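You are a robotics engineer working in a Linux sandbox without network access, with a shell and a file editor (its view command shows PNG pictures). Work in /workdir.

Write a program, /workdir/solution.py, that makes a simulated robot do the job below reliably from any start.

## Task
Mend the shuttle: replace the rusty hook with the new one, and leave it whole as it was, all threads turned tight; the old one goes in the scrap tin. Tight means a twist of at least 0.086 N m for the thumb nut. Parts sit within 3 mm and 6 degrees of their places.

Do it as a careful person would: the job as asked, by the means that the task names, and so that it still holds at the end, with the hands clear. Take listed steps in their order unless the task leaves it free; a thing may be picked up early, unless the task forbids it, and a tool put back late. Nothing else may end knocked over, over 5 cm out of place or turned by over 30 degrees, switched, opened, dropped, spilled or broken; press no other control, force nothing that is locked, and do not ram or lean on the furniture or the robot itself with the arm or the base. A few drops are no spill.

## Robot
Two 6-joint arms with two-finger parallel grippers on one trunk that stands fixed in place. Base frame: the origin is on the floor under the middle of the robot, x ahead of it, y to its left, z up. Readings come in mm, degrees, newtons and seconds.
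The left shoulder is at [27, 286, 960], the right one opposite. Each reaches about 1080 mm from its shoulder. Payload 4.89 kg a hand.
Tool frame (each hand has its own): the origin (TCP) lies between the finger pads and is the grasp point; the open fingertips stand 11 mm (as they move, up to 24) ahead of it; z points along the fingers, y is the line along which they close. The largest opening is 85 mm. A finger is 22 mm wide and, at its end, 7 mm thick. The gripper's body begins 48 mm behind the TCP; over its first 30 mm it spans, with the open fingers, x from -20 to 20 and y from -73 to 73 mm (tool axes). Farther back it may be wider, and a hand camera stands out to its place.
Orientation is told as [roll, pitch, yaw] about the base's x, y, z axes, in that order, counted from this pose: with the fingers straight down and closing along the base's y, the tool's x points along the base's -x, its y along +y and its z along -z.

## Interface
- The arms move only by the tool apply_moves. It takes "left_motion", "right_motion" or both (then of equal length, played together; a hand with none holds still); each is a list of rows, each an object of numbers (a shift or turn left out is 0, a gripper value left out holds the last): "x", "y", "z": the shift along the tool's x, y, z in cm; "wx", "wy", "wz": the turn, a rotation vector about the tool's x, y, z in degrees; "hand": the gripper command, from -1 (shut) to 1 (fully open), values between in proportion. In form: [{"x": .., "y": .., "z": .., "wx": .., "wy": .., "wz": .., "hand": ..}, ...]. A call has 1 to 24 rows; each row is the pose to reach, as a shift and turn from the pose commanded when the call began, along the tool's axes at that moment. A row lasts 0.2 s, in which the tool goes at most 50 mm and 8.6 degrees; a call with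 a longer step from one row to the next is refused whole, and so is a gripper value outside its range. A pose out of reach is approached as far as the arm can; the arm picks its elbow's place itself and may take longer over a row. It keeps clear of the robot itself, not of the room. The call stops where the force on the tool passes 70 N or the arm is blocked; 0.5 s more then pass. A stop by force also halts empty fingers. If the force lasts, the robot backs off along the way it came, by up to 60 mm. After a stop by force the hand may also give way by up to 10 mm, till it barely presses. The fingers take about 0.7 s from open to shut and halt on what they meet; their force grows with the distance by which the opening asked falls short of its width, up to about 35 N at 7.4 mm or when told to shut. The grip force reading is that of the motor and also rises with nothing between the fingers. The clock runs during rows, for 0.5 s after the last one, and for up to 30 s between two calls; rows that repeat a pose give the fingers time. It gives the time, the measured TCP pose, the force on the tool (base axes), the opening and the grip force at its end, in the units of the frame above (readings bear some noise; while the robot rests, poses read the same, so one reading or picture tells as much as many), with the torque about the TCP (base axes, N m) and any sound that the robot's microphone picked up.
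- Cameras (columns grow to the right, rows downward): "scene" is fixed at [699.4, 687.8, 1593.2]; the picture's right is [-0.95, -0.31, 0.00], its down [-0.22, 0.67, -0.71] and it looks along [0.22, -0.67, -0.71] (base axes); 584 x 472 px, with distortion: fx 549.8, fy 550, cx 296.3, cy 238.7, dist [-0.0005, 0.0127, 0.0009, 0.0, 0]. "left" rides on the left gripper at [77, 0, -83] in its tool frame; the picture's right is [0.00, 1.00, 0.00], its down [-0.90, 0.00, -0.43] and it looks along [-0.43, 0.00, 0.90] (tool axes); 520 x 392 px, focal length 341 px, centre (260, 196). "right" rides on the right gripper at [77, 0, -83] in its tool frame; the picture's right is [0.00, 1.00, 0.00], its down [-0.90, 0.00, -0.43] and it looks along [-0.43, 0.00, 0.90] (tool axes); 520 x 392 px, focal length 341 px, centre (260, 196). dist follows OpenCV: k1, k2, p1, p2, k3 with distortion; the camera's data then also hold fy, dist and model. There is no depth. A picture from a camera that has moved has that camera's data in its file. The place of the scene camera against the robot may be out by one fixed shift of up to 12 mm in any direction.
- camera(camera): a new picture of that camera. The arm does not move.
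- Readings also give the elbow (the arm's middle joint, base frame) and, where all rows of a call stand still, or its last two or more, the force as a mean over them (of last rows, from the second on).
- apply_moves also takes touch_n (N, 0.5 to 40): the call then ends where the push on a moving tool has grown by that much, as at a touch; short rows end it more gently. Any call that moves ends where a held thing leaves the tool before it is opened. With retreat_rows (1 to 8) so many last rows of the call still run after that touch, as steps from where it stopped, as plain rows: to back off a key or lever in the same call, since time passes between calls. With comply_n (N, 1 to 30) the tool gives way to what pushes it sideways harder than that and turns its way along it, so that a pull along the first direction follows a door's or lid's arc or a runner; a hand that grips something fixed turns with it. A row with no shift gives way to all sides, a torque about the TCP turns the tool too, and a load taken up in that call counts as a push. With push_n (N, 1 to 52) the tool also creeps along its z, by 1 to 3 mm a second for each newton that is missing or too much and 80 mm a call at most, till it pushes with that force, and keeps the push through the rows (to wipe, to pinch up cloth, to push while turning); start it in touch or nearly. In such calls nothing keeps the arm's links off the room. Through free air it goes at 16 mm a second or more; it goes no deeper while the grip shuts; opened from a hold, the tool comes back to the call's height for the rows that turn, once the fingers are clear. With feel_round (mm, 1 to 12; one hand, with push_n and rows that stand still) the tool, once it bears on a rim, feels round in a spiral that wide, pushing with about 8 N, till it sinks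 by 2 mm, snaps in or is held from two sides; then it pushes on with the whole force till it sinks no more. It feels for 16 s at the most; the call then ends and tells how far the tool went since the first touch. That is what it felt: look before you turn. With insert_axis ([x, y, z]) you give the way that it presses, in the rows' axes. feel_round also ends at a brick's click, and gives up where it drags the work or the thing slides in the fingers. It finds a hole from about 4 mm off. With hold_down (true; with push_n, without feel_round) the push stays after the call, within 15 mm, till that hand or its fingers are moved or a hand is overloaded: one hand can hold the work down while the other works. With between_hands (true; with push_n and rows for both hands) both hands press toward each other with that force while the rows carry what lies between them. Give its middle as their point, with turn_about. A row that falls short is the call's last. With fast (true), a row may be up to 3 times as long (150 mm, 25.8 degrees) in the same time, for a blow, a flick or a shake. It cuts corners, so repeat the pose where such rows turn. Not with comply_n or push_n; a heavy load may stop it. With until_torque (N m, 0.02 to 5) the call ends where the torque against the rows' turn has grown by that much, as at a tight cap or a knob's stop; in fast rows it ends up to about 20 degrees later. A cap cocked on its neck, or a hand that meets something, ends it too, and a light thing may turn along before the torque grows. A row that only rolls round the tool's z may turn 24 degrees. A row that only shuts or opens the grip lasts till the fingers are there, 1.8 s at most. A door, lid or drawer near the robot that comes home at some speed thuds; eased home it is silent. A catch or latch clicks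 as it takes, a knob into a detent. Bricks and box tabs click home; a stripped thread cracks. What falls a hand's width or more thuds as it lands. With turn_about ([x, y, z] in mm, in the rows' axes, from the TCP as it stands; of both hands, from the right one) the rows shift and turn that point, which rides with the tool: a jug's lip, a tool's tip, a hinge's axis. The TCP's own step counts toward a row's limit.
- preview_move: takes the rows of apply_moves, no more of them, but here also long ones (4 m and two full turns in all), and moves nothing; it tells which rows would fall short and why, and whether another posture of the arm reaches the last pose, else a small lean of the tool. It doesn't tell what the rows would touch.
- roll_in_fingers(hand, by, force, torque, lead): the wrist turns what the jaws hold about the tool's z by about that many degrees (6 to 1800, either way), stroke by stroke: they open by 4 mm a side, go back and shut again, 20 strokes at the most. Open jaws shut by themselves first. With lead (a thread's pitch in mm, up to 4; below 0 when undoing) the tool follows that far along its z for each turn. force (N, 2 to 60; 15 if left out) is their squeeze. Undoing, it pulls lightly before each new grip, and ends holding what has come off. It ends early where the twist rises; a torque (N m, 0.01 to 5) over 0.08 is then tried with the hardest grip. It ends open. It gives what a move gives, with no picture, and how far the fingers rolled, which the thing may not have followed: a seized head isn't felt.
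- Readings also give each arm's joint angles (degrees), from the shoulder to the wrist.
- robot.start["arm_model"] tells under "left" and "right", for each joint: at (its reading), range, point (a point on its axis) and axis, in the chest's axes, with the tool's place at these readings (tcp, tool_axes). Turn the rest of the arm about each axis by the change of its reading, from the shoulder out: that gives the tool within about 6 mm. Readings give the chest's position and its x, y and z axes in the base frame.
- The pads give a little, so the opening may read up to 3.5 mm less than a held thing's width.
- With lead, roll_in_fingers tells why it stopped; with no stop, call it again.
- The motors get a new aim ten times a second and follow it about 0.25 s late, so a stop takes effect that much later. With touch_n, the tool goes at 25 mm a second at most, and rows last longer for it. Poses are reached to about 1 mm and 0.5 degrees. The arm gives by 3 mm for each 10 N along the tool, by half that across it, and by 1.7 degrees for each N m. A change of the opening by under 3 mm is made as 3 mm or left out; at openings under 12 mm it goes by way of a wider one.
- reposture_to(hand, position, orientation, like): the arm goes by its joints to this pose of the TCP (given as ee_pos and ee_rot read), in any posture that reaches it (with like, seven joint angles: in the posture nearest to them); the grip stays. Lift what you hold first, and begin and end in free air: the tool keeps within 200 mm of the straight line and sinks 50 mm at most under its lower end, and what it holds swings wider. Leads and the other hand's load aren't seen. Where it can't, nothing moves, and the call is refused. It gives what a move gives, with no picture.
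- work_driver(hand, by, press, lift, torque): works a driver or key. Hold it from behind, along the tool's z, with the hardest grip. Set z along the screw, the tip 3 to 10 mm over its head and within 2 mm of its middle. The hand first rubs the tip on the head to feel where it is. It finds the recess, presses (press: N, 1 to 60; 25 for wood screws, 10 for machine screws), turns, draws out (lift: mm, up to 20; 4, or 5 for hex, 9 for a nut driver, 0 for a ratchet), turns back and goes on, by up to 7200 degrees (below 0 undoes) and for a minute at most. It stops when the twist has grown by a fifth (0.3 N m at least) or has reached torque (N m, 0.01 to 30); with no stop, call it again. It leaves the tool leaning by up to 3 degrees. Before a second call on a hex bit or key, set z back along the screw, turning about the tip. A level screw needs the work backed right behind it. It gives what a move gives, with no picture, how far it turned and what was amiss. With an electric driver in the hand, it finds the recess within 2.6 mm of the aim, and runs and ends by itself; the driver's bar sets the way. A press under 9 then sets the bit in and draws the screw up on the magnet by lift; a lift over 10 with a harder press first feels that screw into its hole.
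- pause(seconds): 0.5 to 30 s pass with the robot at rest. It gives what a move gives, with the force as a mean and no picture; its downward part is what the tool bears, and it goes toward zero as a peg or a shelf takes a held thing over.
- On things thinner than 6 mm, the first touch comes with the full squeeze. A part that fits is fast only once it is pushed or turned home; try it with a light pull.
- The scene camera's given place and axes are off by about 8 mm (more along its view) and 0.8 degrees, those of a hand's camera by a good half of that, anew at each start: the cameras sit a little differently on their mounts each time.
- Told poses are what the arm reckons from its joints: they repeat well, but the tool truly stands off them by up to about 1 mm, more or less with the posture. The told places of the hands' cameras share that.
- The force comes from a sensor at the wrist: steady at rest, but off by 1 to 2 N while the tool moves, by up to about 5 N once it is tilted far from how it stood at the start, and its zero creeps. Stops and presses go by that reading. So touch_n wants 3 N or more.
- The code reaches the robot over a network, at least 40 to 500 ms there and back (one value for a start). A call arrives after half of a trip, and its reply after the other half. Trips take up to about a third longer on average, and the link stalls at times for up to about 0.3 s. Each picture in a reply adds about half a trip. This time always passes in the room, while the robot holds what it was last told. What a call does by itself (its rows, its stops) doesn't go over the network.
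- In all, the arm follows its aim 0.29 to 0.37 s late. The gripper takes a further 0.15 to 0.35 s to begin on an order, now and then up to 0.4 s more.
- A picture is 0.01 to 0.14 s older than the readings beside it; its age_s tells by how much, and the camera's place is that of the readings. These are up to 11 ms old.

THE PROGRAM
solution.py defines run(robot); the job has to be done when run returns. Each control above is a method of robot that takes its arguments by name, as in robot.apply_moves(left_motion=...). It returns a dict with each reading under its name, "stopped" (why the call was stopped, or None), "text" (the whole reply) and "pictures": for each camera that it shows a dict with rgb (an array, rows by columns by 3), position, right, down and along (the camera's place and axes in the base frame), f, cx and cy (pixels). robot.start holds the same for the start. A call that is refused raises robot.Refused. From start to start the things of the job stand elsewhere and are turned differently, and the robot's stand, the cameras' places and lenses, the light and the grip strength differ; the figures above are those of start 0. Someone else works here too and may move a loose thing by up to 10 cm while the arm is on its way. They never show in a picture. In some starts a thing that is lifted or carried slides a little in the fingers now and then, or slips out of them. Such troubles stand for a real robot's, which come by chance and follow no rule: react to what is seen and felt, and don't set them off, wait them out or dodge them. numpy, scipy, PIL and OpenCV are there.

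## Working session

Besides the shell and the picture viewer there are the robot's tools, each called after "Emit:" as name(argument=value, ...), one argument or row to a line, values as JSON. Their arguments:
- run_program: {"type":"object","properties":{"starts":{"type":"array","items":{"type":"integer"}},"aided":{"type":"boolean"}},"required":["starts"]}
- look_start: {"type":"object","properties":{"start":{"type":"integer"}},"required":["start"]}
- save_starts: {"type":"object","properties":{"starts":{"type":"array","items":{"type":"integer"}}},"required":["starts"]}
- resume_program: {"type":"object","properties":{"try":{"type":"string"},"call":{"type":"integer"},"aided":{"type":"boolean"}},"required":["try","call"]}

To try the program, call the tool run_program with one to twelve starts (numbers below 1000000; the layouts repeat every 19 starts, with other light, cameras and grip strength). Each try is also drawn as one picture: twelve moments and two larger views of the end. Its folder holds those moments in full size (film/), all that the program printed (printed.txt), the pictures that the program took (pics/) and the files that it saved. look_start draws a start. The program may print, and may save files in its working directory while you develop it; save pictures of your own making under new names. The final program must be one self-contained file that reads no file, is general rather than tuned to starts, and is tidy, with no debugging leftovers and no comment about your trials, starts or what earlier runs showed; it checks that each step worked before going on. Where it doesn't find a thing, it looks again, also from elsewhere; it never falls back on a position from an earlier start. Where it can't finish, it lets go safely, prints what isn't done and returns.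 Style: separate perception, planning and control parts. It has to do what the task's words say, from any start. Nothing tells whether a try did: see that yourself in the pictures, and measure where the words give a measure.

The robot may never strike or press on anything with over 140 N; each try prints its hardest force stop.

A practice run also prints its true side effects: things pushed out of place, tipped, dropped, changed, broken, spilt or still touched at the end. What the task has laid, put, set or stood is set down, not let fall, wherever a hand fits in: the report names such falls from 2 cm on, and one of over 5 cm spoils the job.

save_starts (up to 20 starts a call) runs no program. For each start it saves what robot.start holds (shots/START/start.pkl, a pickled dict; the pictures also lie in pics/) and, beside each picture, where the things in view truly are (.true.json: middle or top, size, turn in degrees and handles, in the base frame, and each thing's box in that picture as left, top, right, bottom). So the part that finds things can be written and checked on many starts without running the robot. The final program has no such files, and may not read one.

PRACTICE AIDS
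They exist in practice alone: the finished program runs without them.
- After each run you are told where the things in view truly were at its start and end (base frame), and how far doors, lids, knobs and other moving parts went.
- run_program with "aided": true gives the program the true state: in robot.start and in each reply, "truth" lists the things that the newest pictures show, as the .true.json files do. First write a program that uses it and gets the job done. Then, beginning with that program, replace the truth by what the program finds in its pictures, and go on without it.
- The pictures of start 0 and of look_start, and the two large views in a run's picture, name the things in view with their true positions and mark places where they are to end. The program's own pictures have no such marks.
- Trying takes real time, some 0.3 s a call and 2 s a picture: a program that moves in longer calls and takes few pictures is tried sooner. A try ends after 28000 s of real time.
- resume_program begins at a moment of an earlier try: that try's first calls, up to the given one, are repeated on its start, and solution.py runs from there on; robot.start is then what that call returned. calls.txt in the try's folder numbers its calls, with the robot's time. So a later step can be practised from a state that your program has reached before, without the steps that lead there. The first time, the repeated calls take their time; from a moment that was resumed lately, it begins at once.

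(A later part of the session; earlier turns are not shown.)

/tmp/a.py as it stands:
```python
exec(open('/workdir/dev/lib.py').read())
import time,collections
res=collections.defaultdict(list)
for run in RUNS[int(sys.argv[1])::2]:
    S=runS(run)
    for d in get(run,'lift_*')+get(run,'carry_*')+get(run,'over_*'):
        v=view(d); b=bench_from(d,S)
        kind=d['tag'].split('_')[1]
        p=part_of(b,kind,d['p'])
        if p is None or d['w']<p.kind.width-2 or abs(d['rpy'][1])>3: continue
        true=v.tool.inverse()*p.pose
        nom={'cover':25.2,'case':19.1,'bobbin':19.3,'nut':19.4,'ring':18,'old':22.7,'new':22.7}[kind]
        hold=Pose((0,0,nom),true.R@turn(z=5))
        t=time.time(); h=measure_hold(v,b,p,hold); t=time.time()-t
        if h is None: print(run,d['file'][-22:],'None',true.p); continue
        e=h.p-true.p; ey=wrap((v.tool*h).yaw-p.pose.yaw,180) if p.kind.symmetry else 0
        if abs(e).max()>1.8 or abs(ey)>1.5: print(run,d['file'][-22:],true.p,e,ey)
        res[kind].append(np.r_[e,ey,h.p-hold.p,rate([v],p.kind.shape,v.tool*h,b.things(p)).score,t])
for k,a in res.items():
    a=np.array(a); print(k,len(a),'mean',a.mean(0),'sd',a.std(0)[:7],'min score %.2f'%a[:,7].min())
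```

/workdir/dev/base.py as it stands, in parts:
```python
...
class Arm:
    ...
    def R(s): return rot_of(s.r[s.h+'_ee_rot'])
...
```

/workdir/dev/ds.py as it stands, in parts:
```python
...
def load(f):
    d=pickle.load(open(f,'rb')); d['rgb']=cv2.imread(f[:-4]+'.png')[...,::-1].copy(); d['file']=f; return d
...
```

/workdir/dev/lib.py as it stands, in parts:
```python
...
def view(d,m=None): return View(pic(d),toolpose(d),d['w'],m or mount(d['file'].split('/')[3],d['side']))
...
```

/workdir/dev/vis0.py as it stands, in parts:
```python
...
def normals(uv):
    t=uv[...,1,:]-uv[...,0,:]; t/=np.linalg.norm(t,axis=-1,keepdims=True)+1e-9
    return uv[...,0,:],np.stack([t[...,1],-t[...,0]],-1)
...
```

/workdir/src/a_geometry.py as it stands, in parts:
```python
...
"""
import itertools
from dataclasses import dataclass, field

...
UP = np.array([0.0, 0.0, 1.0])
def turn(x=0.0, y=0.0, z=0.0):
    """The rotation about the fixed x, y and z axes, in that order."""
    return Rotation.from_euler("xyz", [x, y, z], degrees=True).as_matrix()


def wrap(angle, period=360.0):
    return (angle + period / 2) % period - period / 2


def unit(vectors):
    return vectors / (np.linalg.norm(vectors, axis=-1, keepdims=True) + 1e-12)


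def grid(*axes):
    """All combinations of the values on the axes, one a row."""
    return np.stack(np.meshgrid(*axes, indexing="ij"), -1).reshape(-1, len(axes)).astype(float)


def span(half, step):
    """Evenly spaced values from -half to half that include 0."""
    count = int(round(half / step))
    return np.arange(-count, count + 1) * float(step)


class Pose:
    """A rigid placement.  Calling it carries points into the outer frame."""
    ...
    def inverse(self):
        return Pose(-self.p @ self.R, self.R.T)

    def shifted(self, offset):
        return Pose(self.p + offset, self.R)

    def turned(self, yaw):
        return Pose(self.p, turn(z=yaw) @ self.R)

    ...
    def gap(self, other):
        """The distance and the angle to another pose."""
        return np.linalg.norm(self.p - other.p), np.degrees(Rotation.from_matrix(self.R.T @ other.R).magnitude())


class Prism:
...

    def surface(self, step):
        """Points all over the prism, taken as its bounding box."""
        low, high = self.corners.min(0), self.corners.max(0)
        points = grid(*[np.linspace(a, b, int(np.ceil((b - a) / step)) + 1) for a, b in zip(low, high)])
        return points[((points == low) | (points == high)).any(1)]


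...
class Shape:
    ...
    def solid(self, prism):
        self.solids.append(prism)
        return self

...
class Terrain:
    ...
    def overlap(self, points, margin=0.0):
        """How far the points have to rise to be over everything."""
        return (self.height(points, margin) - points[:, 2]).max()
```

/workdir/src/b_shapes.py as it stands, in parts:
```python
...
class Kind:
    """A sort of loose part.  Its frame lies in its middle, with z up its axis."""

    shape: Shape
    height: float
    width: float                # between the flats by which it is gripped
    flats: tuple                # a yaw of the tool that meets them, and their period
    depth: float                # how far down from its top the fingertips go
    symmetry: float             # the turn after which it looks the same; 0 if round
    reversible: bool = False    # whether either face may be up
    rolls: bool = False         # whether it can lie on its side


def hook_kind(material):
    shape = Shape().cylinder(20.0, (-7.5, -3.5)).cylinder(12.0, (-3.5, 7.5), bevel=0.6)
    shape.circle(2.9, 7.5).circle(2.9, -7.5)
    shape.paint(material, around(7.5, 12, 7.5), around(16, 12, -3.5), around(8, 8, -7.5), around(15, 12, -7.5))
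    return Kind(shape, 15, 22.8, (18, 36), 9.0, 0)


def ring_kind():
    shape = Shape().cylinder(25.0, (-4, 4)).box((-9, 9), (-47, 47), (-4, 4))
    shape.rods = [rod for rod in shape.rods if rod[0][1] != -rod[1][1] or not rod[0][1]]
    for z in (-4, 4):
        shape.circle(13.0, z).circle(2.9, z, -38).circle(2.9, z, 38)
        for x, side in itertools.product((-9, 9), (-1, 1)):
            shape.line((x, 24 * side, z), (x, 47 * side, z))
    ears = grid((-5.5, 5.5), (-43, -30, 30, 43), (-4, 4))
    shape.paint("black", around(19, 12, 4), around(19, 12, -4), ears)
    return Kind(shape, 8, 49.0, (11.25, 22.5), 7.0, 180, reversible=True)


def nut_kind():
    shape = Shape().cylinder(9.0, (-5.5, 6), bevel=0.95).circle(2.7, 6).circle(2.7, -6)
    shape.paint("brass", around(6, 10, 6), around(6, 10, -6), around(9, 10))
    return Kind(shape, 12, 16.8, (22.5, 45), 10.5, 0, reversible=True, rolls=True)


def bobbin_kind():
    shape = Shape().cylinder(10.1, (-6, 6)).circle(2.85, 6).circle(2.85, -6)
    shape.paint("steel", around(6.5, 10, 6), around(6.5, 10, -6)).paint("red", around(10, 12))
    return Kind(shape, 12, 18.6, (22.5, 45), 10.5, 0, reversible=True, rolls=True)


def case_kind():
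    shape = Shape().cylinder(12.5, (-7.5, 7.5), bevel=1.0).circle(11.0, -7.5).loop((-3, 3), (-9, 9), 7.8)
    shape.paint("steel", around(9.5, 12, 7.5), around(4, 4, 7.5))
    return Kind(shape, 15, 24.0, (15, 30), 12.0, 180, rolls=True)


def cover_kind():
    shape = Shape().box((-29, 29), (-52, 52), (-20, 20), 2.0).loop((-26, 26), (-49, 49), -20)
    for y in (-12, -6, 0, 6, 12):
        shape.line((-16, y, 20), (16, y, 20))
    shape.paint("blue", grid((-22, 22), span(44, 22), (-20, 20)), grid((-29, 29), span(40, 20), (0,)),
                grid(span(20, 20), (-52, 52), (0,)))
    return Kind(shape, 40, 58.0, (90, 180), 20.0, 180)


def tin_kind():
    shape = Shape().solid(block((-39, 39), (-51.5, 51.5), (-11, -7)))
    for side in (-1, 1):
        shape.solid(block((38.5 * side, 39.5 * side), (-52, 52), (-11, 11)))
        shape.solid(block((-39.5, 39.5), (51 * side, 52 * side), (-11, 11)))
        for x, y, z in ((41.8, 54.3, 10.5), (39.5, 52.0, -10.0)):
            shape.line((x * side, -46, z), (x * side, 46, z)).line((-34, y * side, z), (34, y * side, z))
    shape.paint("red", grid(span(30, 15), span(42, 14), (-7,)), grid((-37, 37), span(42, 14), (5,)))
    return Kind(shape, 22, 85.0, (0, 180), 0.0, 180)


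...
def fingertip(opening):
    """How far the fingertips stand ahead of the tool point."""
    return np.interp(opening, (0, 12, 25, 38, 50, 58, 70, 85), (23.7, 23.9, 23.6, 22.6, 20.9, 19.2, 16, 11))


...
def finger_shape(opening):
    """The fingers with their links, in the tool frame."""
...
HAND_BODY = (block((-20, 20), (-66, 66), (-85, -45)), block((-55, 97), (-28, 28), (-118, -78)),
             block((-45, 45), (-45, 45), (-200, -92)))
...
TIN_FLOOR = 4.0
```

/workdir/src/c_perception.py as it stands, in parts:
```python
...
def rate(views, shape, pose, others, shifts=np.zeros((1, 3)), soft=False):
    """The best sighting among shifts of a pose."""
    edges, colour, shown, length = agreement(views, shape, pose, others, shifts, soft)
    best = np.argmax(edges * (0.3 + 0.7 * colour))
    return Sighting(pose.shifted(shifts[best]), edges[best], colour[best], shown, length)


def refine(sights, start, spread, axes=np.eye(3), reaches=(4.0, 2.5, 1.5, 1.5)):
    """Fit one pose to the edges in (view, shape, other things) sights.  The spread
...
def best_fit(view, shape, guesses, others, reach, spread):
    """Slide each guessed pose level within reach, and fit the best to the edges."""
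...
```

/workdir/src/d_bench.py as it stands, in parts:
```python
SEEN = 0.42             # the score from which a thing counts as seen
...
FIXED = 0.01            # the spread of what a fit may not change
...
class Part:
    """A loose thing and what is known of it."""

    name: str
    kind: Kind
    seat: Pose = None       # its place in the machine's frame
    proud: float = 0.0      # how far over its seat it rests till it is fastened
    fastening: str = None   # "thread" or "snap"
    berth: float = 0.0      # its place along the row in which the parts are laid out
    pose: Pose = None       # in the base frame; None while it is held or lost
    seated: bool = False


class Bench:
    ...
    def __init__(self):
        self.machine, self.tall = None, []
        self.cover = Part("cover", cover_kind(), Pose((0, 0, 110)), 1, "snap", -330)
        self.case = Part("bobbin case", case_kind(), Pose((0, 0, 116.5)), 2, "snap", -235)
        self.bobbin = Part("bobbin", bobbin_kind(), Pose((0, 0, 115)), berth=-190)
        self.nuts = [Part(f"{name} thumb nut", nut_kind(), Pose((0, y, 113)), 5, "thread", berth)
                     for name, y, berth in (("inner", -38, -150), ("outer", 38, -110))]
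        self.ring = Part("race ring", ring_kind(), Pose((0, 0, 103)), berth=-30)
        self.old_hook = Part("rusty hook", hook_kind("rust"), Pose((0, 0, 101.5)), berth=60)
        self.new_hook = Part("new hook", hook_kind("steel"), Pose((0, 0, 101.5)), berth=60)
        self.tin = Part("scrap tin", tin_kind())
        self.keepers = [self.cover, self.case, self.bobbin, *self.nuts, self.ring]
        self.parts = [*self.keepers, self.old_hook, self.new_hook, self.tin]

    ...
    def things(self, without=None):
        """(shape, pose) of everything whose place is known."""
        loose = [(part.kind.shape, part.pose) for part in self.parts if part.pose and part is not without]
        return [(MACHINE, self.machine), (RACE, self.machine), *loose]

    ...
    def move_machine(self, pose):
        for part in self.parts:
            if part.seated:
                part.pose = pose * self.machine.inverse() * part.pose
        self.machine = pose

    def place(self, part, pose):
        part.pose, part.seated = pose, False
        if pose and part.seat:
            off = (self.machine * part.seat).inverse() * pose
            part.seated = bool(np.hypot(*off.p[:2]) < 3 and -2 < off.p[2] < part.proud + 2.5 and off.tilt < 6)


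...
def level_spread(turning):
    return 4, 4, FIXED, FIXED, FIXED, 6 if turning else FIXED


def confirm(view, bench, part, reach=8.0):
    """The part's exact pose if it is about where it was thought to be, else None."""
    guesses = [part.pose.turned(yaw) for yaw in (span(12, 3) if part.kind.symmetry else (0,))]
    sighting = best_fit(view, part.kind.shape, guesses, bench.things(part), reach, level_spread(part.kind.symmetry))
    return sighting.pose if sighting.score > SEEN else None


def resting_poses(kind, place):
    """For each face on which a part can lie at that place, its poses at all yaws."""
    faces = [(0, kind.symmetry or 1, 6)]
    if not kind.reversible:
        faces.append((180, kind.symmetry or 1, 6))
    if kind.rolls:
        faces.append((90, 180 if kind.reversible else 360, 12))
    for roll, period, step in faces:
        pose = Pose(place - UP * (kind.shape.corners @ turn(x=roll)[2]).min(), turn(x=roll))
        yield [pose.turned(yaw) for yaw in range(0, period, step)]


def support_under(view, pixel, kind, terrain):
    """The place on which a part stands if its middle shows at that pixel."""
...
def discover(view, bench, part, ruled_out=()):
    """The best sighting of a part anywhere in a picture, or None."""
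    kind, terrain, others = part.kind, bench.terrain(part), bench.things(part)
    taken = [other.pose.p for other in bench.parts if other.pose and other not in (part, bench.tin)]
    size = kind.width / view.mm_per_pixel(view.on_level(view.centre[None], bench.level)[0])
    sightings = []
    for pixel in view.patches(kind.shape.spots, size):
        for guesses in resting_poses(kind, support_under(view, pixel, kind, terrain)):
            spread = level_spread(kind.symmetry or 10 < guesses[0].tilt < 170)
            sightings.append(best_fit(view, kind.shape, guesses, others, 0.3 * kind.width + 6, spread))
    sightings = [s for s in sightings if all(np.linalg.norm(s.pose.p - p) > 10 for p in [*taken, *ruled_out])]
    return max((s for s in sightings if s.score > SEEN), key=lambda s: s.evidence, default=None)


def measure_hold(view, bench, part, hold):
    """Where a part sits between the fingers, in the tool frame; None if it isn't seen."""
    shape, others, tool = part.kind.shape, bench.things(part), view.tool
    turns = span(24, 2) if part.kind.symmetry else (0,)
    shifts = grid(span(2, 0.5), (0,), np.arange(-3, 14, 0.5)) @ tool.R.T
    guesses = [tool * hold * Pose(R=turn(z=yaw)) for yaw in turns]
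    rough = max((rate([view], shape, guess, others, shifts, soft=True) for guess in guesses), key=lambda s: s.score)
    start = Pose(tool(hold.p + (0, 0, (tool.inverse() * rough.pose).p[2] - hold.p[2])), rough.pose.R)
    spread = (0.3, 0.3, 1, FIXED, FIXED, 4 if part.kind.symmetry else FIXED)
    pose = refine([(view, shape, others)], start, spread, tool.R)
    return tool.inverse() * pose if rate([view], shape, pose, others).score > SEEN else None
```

View /tmp/m.png

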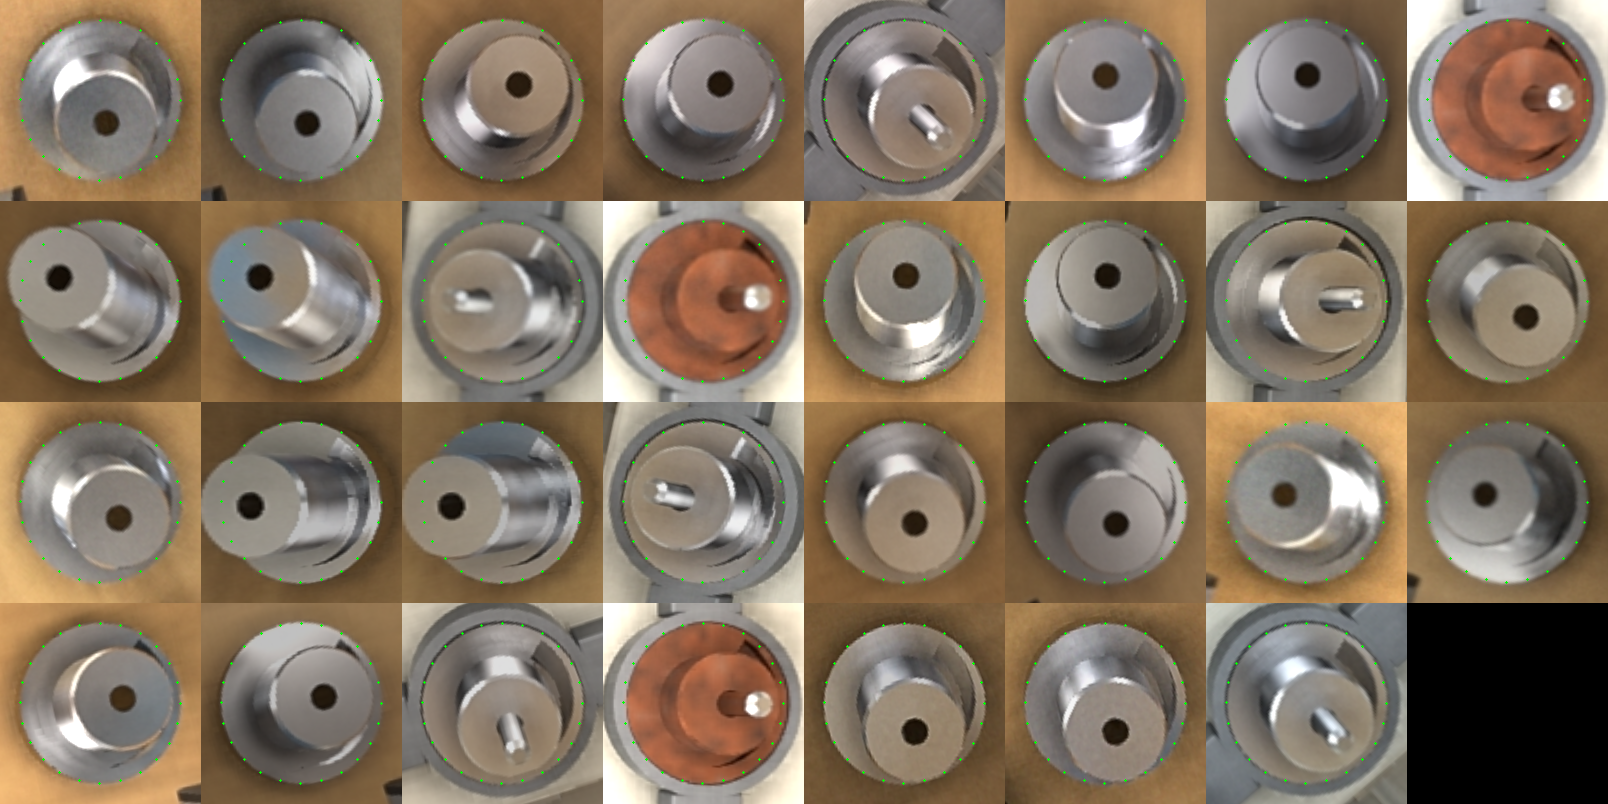

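```bash
cd /workdir; python - <<'E'
s=open('src/d_bench.py').read()
a=s.index('def measure_hold')
s=s[:a]+'''def measure_hold(view, bench, part, hold):
    """Where a part sits between the fingers, in the tool frame; None if it isn't seen.

    One picture can't tell how far along its line of sight a small part is, so a
    small offset is taken to lie across that line and a large one to be a slide down."""
    shape, others, tool = part.kind.shape, bench.things(part), view.tool
    across = unit(np.cross(hold.p - CAMERA_MOUNT.p, (0, -1, 0)))
    shifts = np.vstack([np.arange(-2.4, 1.3, 0.3)[:, None] * across @ tool.R.T, -np.arange(2, 16, 0.5)[:, None] * UP])
    guesses = [tool * hold * Pose(R=turn(z=yaw)) for yaw in (span(24, 2) if part.kind.symmetry else (0,))]
    rough = max((rate([view], shape, guess, others, shifts, soft=True) for guess in guesses), key=lambda s: s.score)
    spread = (0.15, 0.5, 0.15, FIXED, FIXED, 4 if part.kind.symmetry else FIXED)
    pose = refine([(view, shape, others)], rough.pose, spread, tool.R)
    return tool.inverse() * pose if rate([view], shape, pose, others).score > SEEN else None


'''
open('src/d_bench.py','w').write(s)
E
sed -i 's/if abs(e).max()>1.8/if abs(e).max()>2.0/' /tmp/a.py
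export OMP_NUM_THREADS=1 OPENBLAS_NUM_THREADS=1; python /tmp/a.py 0 > /tmp/o0 & python /tmp/a.py 1 > /tmp/o1; wait; cat /tmp/o0 /tmp/o1
```

```text
015_start13 t13/v048_carry_new.pkl [ 2.64  0.2  21.3 ] [-2.42 -0.18  1.6 ] 0
015_start4 art4/v028_lift_nut.pkl None [-0.02 -0.48 19.5 ]
015_start4 4/v082_lift_bobbin.pkl [ 1.47  0.33 19.1 ] [-1.28 -0.26  2.75] 0
015_start6 rt6/v044_carry_old.pkl [ 0.86 -0.1  20.7 ] [-0.75  0.06  2.1 ] 0
cover 25 mean [-0.04  0.02  0.01  0.09 -0.05 -0.02  0.51  0.73  0.15] sd [0.66 0.39 0.38 0.27 0.53 0.12 1.26] min score 0.49
case 25 mean [-0.03 -0.09  0.16  0.09  0.02 -0.05  0.09  0.78  0.08] sd [0.33 0.41 0.7  0.31 0.39 0.05 0.3 ] min score 0.66
bobbin 25 mean [-0.33  0.09  0.21  0.    0.11 -0.01  0.37  0.77  0.03] sd [0.64 0.42 0.87 0.   0.25 0.04 0.82] min score 0.58
nut 52 mean [-0.19  0.03 -0.08  0.    0.09 -0.02  0.32  0.71  0.02] sd [0.57 0.5  0.65 0.   0.34 0.06 0.7 ] min score 0.51
ring 30 mean [-0.2   0.1   0.06  0.12 -0.32 -0.01  0.09  0.75  0.16] sd [0.49 0.53 0.48 0.19 0.5  0.04 0.28] min score 0.65
old 27 mean [-0.33  0.1   0.53  0.   -0.33  0.01 -0.16  0.58  0.03] sd [0.38 0.38 0.73 0.   0.61 0.05 0.44] min score 0.46
new 25 mean [-0.76  0.1   0.73  0.   -0.36  0.01 -0.19  0.67  0.03] sd [0.53 0.45 0.58 0.   0.53 0.04 0.35] min score 0.60
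015_start15 rt15/v028_lift_nut.pkl [ 1.29  0.49 21.1 ] [-1.37 -0.43  2.24] 0
015_start15 t15/v029_carry_nut.pkl [ 1.74 -0.13 21.3 ] [-1.82  0.1   2.08] 0
015_start3 rt3/v025_carry_nut.pkl [ 0.7  0.3 21.9] [-0.25 -0.19 -2.12] 0
cover 25 mean [-0.27  0.26 -0.04 -0.08 -0.39  0.03  0.72  0.75  0.15] sd [0.39 0.35 0.56 0.28 0.44 0.06 1.85] min score 0.63
case 24 mean [-0.26  0.15  0.17  0.05  0.01 -0.05  0.09  0.8   0.08] sd [0.51 0.35 0.41 0.37 0.53 0.05 0.4 ] min score 0.68
bobbin 24 mean [-0.36  0.18  0.01  0.   -0.1  -0.04 -0.07  0.76  0.03] sd [0.45 0.36 0.46 0.   0.35 0.06 0.27] min score 0.61
nut 48 mean [-0.39 -0.04 -0.11  0.   -0.01 -0.02  0.38  0.63  0.02] sd [0.54 0.48 0.83 0.   0.42 0.07 1.1 ] min score 0.47
ring 26 mean [-0.28  0.27  0.02  0.05 -0.41  0.01  0.14  0.76  0.15] sd [0.46 0.46 0.7  0.3  0.39 0.03 0.69] min score 0.63
old 19 mean [-0.45 -0.1   0.46  0.   -0.5  -0.03 -0.28  0.59  0.03] sd [0.48 0.48 0.5  0.   0.44 0.07 0.34] min score 0.52
new 23 mean [-0.58  0.09  0.53  0.   -0.54 -0.   -0.31  0.7   0.03] sd [0.36 0.42 0.59 0.   0.57 0.04 0.41] min score 0.61
```

```bash
cd /workdir; python - <<'E'
s=open('src/b_shapes.py').read()
s=s.replace("    flats: tuple                # a yaw of the tool that meets them, and their period\n","    flats: list                 # the yaws of the tool that meet them\n")
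s=s.replace("22.8, (18, 36),","22.8, range(18, 360, 36),")
s=s.replace("16.8, (22.5, 45),","16.8, np.arange(22.5, 360, 45),").replace("18.6, (22.5, 45),","18.6, np.arange(22.5, 360, 45),")
s=s.replace("24.0, (15, 30),","24.0, range(15, 360, 30),").replace("58.0, (90, 180),","58.0, (90, 270),").replace("85.0, (0, 180),","85.0, (),")
s=s.replace("    return Kind(shape, 8, 49.0, (11.25, 22.5),","    flats = grid((90, 270), (-33.75, -11.25, 11.25, 33.75)).sum(1)\n    return Kind(shape, 8, 49.0, flats,")
open('src/b_shapes.py','w').write(s)

s=open('src/d_bench.py').read()
s=s.replace('''    pose: Pose = None       # in the base frame; None while it is held or lost
''','''    pose: Pose = None       # in the base frame; None while it is held or lost
    last: Pose = None       # where it was last known to be
''')
s=s.replace('''        part.pose, part.seated = pose, False
''','''        part.pose, part.last, part.seated = pose, pose or part.last, False
''')
s=s.replace("part.pose = pose * self.machine.inverse() * part.pose","part.pose = part.last = pose * self.machine.inverse() * part.pose")
a=s.index('def confirm('); b=s.index('def resting_poses')
s=s[:a]+'''def sight_in_seat(view, bench, part):
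    """How well the picture shows the part in its seat, fastened or not."""
    kind, others = part.kind, bench.things(part)
    seat = Pose(bench.machine(part.seat.p), turn(z=part.last.yaw))
    shifts = grid(span(0.6, 0.3), span(0.6, 0.3), np.arange(0, part.proud + 0.1, 0.5))
    guesses = [seat.turned(yaw) for yaw in (span(90, 3) if kind.symmetry else (0,))]
    rough = max((rate([view], kind.shape, pose, others, shifts, soft=True) for pose in guesses), key=lambda s: s.score)
    spread = (0.1, 0.1, 0.1, FIXED, FIXED, 3 if kind.symmetry else FIXED)
    return rate([view], kind.shape, refine([(view, kind.shape, others)], rough.pose, spread), others)


def confirm(view, bench, part, reach=8.0):
    """The part's exact pose if it is about where it was thought to be, else None."""
    if part.seated:
        sighting = sight_in_seat(view, bench, part)
    else:
        guesses = [part.pose.turned(yaw) for yaw in (span(12, 3) if part.kind.symmetry else (0,))]
        sighting = best_fit(view, part.kind.shape, guesses, bench.things(part), reach, level_spread(part.kind.symmetry))
    return sighting.pose if sighting.score > SEEN else None


'''+s[b:]
s=s.replace('''def resting_poses(kind, place):
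    """For each face on which a part can lie at that place, its poses at all yaws."""
''','''def resting_poses(kind, place, yaw):
    """For each face on which a part can lie at that place, its poses at all yaws round that one."""
''')
s=s.replace('''    faces = [(0, kind.symmetry or 1, 6)]
    if not kind.reversible:
        faces.append((180, kind.symmetry or 1, 6))
''','''    faces = [(0, kind.symmetry, 6)]
    if not kind.reversible:
        faces.append((180, kind.symmetry, 6))
''')
s=s.replace("yield [pose.turned(yaw) for yaw in range(0, period, step)]","yield [pose.turned(yaw + more) for more in span(period / 2, step)]")
s=s.replace("resting_poses(kind, support_under(view, pixel, kind, terrain)):","resting_poses(kind, support_under(view, pixel, kind, terrain), part.last.yaw):")
s=s.replace('''    sightings = [s for s in sightings if all(np.linalg.norm(s.pose.p - p) > 10 for p in [*taken, *ruled_out])]
''','''    sightings = [s for s in sightings if all(np.linalg.norm(s.pose.p - p) > 10 for p in [*taken, *ruled_out])]
    if part.seat:
        sightings.append(sight_in_seat(view, bench, part))
''')
open('src/d_bench.py','w').write(s)
E
cat > src/e_planning.py <<'E'
# =============================================================================
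# Planning
# =============================================================================
DOWN = np.diag([-1.0, 1.0, -1.0])   # the tool's axes with the fingers straight down
SIDES = {"right": -1, "left": 1}
FULL_STRETCH = 808.0                # from an arm's second joint to its wrist
WORK_YAW = 90.0                     # against the machine: a finger on either side of its free arm
ROW = -153.0                        # the parts are laid out along this x of the machine's frame
OVERHEAD = 175.0                    # the tool's height over the table at which it clears the machine
LEANS = (0, -8, 8, -15, 15, -22, 22, -30, 30, -38, 38, -46, 46, -54, 54)


def stance(p, yaw, lean=0.0):
    """A tool pose; a lean below 0 points the fingers away from the hand's camera."""
    return Pose(p, turn(y=lean, z=yaw) @ DOWN)


def posture(side, tool):
    """How far an arm stretches for a tool pose, which way it points, and the
    tool's roll, pitch and yaw, with the yaw taken as the wrist gets there."""
    sign, fingers = SIDES[side], tool.R[:, 2]
    wrist = tool.p - 242 * fingers - (60, 420 * sign, 960)
    heading = np.arctan2(wrist[1], wrist[0]) + sign * np.arcsin(min(134 / np.hypot(*wrist[:2]), 1))
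    ahead = np.array([np.cos(heading), np.sin(heading), 0])
    inward = sign * np.cross(ahead, UP)
    link = unit(np.cross(inward, fingers))
    stretch = np.linalg.norm(wrist - 134 * inward - 100 * link * np.sign(link @ ahead))
    angles = Rotation.from_matrix(tool.R @ DOWN).as_euler("xyz", degrees=True)
    angles[2] = np.degrees(heading) + wrap(angles[2] - np.degrees(heading))
    return stretch, np.degrees(heading), angles


def reaches(side, tool):
    stretch, heading, angles = posture(side, tool)
    return stretch < FULL_STRETCH and abs(angles[2] - heading) < 155


def accessible(bench, side, tool):
    """Whether the arm can come down to the pose from over the machine."""
    return reaches(side, tool) and reaches(side, tool.shifted(UP * max(bench.level + OVERHEAD - tool.p[2], 0)))


def between(side, start, goal, mm, degrees):
    """Poses on the straight way to the goal, in steps of at most that size."""
    first, last = posture(side, start)[2], posture(side, goal)[2]
    count = int(np.ceil(max(np.linalg.norm(goal.p - start.p) / mm, np.abs(last - first).sum() / degrees, 1)))
    return [Pose(start.p + share * (goal.p - start.p), turn(*first + share * (last - first)) @ DOWN)
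            for share in np.arange(1, count + 1) / count]


@functools.lru_cache
def hand_points(opening):
    """Points on the hand, in the tool frame."""
    fingers = [solid.surface(step) for solid, step in zip(finger_shape(opening).solids, (5, 8, 12) * 2)]
    return np.vstack(fingers + [solid.surface(16) for solid in HAND_BODY])


def part_points(kind):
    """Points on a part, in its own frame."""
    inner = np.linspace(0, 1, 13)[:, None, None]
    return np.vstack([(solid.corners * (inner, ) if False else solid.corners) for solid in kind.shape.solids])


def blocked_by(terrain, tool, kind, opening, margin):
    """How far the hand has to rise to open and shut on a part without meeting anything."""
    return max(terrain.overlap(tool(hand_points(opening)), margin),
               terrain.overlap(tool(hand_points(kind.width)), 1.0)) + 0.7


@dataclass
class Grasp:
    side: str
    tool: Pose
    hold: Pose      # the part in the tool frame
    opening: float
    cost: float


def tool_on(kind, yaw, lean):
    """The tool's pose in a part's frame that sets the pads' lower ends round its side."""
    slope, half = np.radians(abs(lean)) + 1e-6, kind.depth / 2
    ahead = np.array([-1.0 if lean > 0 else 1.0, 0, 0])
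    behind = (min(half / np.tan(slope), 22 / np.cos(slope) - half * np.tan(slope)) - half * np.tan(slope)) / 2
    lowest = UP * (kind.height / 2 - kind.depth) - behind * ahead
    tip = stance(lowest + 11 * (np.cos(slope) * ahead + np.sin(slope) * UP), 0, lean)
    return Pose(R=turn(z=yaw)) * tip * Pose((0, 0, -fingertip(kind.width)))


def plan_grasp(bench, part, landing, side_now):
    """The best way to take a part so that it can be put down as the landing asks or,
    failing that, in the row; None if there is none."""
    kind, terrain, pose = part.kind, bench.terrain(part), part.pose
    faces = [pose, pose * Pose(R=turn(y=180))] if kind.reversible else [pose]
    options = []
    for face, yaw, lean, side in itertools.product(faces, kind.flats, LEANS[:1] if part.seated else LEANS, SIDES):
        tool = face * tool_on(kind, yaw, lean)
        slant = 180 - tool.tilt
        if slant < 56 and (side == bench.worker or not part.seated):
            astray = abs(wrap(tool.yaw - bench.machine.yaw - WORK_YAW + 5))
            cost = max(slant, abs(lean)) / 3 + astray / 20 + 3 * (side != bench.worker) + 2 * (side != side_now)
            options += [(cost + 6 * (gap < 10), side, face, tool, kind.width + gap) for gap in (13, 7)]
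    best = None
    for cost, side, face, tool, opening in sorted(options, key=lambda option: option[0]):
        if best and best.cost <= cost:
            break
        if not accessible(bench, side, tool):
            continue
        rise = max(blocked_by(terrain, tool, kind, opening, 3.0), 0)
        if rise > 0.4 * kind.depth:
            continue
        tool = tool.shifted(UP * rise)
        hold = tool.inverse() * face
        cost += 3 * rise + 8 * (blocked_by(terrain, tool, kind, opening, 8.0) > 0.5)
        if not landing(bench, part, side, hold):
            cost += 30 if row_landing(bench, part, side, hold) else np.inf
        if cost < (best.cost if best else np.inf):
            best = Grasp(side, tool, hold, opening, cost)
    return best


def first_landing(bench, part, side, hold, places, room):
    """The tool pose that stands a held part at the first of the places that will do."""
    kind, terrain = part.kind, bench.terrain(part)
    poses = [Pose(UP * kind.height / 2, turn(z=bench.machine.yaw + yaw)) for yaw in span(180, 15)[1:]]
    poses.sort(key=lambda pose: abs(wrap(pose.yaw - bench.machine.yaw)) if kind.symmetry
               else abs(wrap((pose * hold.inverse()).yaw - bench.machine.yaw - WORK_YAW)))
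    for poses in (poses[:1], poses[1:]) if kind.symmetry else (poses,):
        for place, pose in itertools.product(places, poses):
            tool = pose.shifted(place) * hold.inverse()
            if (accessible(bench, side, tool) and terrain.overlap(pose(kind.points) + place, room) < 0.5
                    and blocked_by(terrain, tool, kind, kind.width + 13, 6.0) < 3):
                return tool
    return None


def row_landing(bench, part, side, hold):
    """A free place beside the machine, near the part's own berth."""
    places = grid((ROW, ROW - 35), np.arange(-340, 160, 10), (0,))
    places = places[np.argsort(np.abs(places - (ROW, part.berth, 0)) @ (6, 1, 0))]
    places = [place for place in bench.machine(places) if all(np.linalg.norm(place - p) > 45 for p in bench.unfit)]
    return first_landing(bench, part, side, hold, places, 14.0)


def tin_landing(bench, part, side, hold):
    places = grid(span(10, 10), span(20, 10), (TIN_FLOOR - bench.tin.kind.height / 2,))
    places = places[np.argsort(np.hypot(places[:, 0], places[:, 1]))]
    return first_landing(bench, part, side, hold, bench.tin.pose(places), 5.0)


def seat_landing(bench, part, side, hold):
    """The tool pose that rests a held part on its seat, if the hold allows it."""
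    pose = (bench.machine * part.seat).shifted(UP * part.proud)
    astray = wrap((pose * hold.inverse()).yaw - bench.machine.yaw - WORK_YAW)
    tool = (pose if part.kind.symmetry else pose.turned(-astray)) * hold.inverse()
    upright = tool.tilt > 176 and (abs(astray) < 40 or not part.kind.symmetry)
    return tool if upright and side == bench.worker and reaches(side, tool) else None


def plan_route(bench, side, start, goal, points, load=None):
    """Tool poses that lead over everything to the goal.  The points are those of the hand
    and its load.  A load (its place in the tool frame) is kept low and away from the machine's gaps."""
    terrain, back = bench.terrain(), bench.machine.inverse()
    clearance, floor = (10, 28) if load is not None else (20, 145)

    def hazard(stops):
        """The way's length, with that over the machine and over its gaps counted more."""
        path = np.vstack([np.linspace(a.p, b.p, 2 + int(a.gap(b)[0] / 3)) for a, b in zip(stops, stops[1:])])
        over = ((back(path)[:, :2] > (-75, -325)) & (back(path)[:, :2] < (215, 62))).all(1)
        pit = over & (terrain.height(path) < bench.level + 50)
        return len(path) + (3 * over.sum() + 20 * pit.sum()) * (load is not None)

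    def raised(stops):
        route = []
        for a, b in zip(stops, stops[1:]):
            a, b = a.shifted(UP * (bench.level - a.p[2])), b.shifted(UP * (bench.level - b.p[2]))
            swept = np.vstack([pose(points) for pose in [a, *between(side, a, b, 14, 8)]])
            height = max(terrain.overlap(swept, 9.0) + clearance, bench.level + floor - swept[:, 2].min())
            route += [a.shifted(UP * height), b.shifted(UP * height)]
        return route

    gates = [bench.machine((ROW, np.clip(back(pose.p)[1], -330, 130), 0)) for pose in (start, goal)]
    gates += [bench.machine((ROW, 130, 0)), bench.machine((0, 115, 0))]
    vias = [(gate, gate) for gate in gates] + list(itertools.permutations(gates, 2))
    ways = [[start, goal]] + [[start, Pose(a, start.R), Pose(b, goal.R), goal] for a, b in vias]
    ways = [[stop.shifted(UP * (bench.level - stop.p[2])) for stop in way] for way in ways]
    routes = []
    for way in sorted(ways, key=lambda way: hazard(way) + len(way)):
        routes.append(raised(way))
        if all(reaches(side, pose) and pose.p[2] < bench.level + OVERHEAD + 60 for pose in routes[-1]):
            return routes[-1]
    return min(routes, key=lambda route: max(posture(side, pose)[0] for pose in route))


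def viewpoints(bench, point, distances):
    """(side, tool pose) from which a hand's camera looks at the point from several sides."""
    terrain, seen = bench.terrain(), []
    for distance, yaw in itertools.product(distances, (0, 90, -90, 45, -45)):
        for lean, side in itertools.product((0, -15, -30, -45), sorted(SIDES, key=lambda s: s != bench.worker)):
            tool = stance(point, bench.machine.yaw + yaw, lean) * Pose((0, 0, -distance))
            tool = tool.shifted(UP * max(terrain.overlap(tool(hand_points(85)), 12.0) + 15, 0))
            if tool.p[2] < point[2] + distance + 110 and accessible(bench, side, tool):
                yield side, tool
                break


E
python - <<'E'
s=open('/workdir/src/e_planning.py').read()
a=s.index('def part_points'); b=s.index('def blocked_by')
s=s[:a]+s[b:]
s=s.replace("terrain, seen = bench.terrain(), []","terrain = bench.terrain()")
open('/workdir/src/e_planning.py','w').write(s)
s=open('/workdir/src/b_shapes.py').read()
s=s.replace('''    rolls: bool = False         # whether it can lie on its side
''','''    rolls: bool = False         # whether it can lie on its side

    @functools.cached_property
    def points(self):
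        """Points on its top and bottom faces."""
        return np.vstack([solid.faces(4.0) for solid in self.shape.solids])
''')
open('/workdir/src/b_shapes.py','w').write(s)
s=open('/workdir/src/a_geometry.py').read()
s=s.replace("import itertools\nfrom dataclasses import dataclass, field","import functools\nimport itertools\nfrom dataclasses import dataclass")
s=s.replace('''    def surface(self, step):''','''    def faces(self, step):
        """Points all over the top and the bottom."""
        points = self.surface(step)
        inside = (points @ self.normals.T - self.offsets).max(1) < 1e-6
        return np.vstack([points[inside], self.corners])

    def surface(self, step):''')
open('/workdir/src/a_geometry.py','w').write(s)
s=open('/workdir/src/d_bench.py').read()
s=s.replace('''        self.machine, self.tall = None, []
''','''        self.machine = Pose()
        self.worker = None      # the arm that works on the shuttle
        self.tall = []          # prisms round tall things
        self.unfit = []         # places where a part couldn't be set down
''')
open('/workdir/src/d_bench.py','w').write(s)
E
```

```text
(no output)
```

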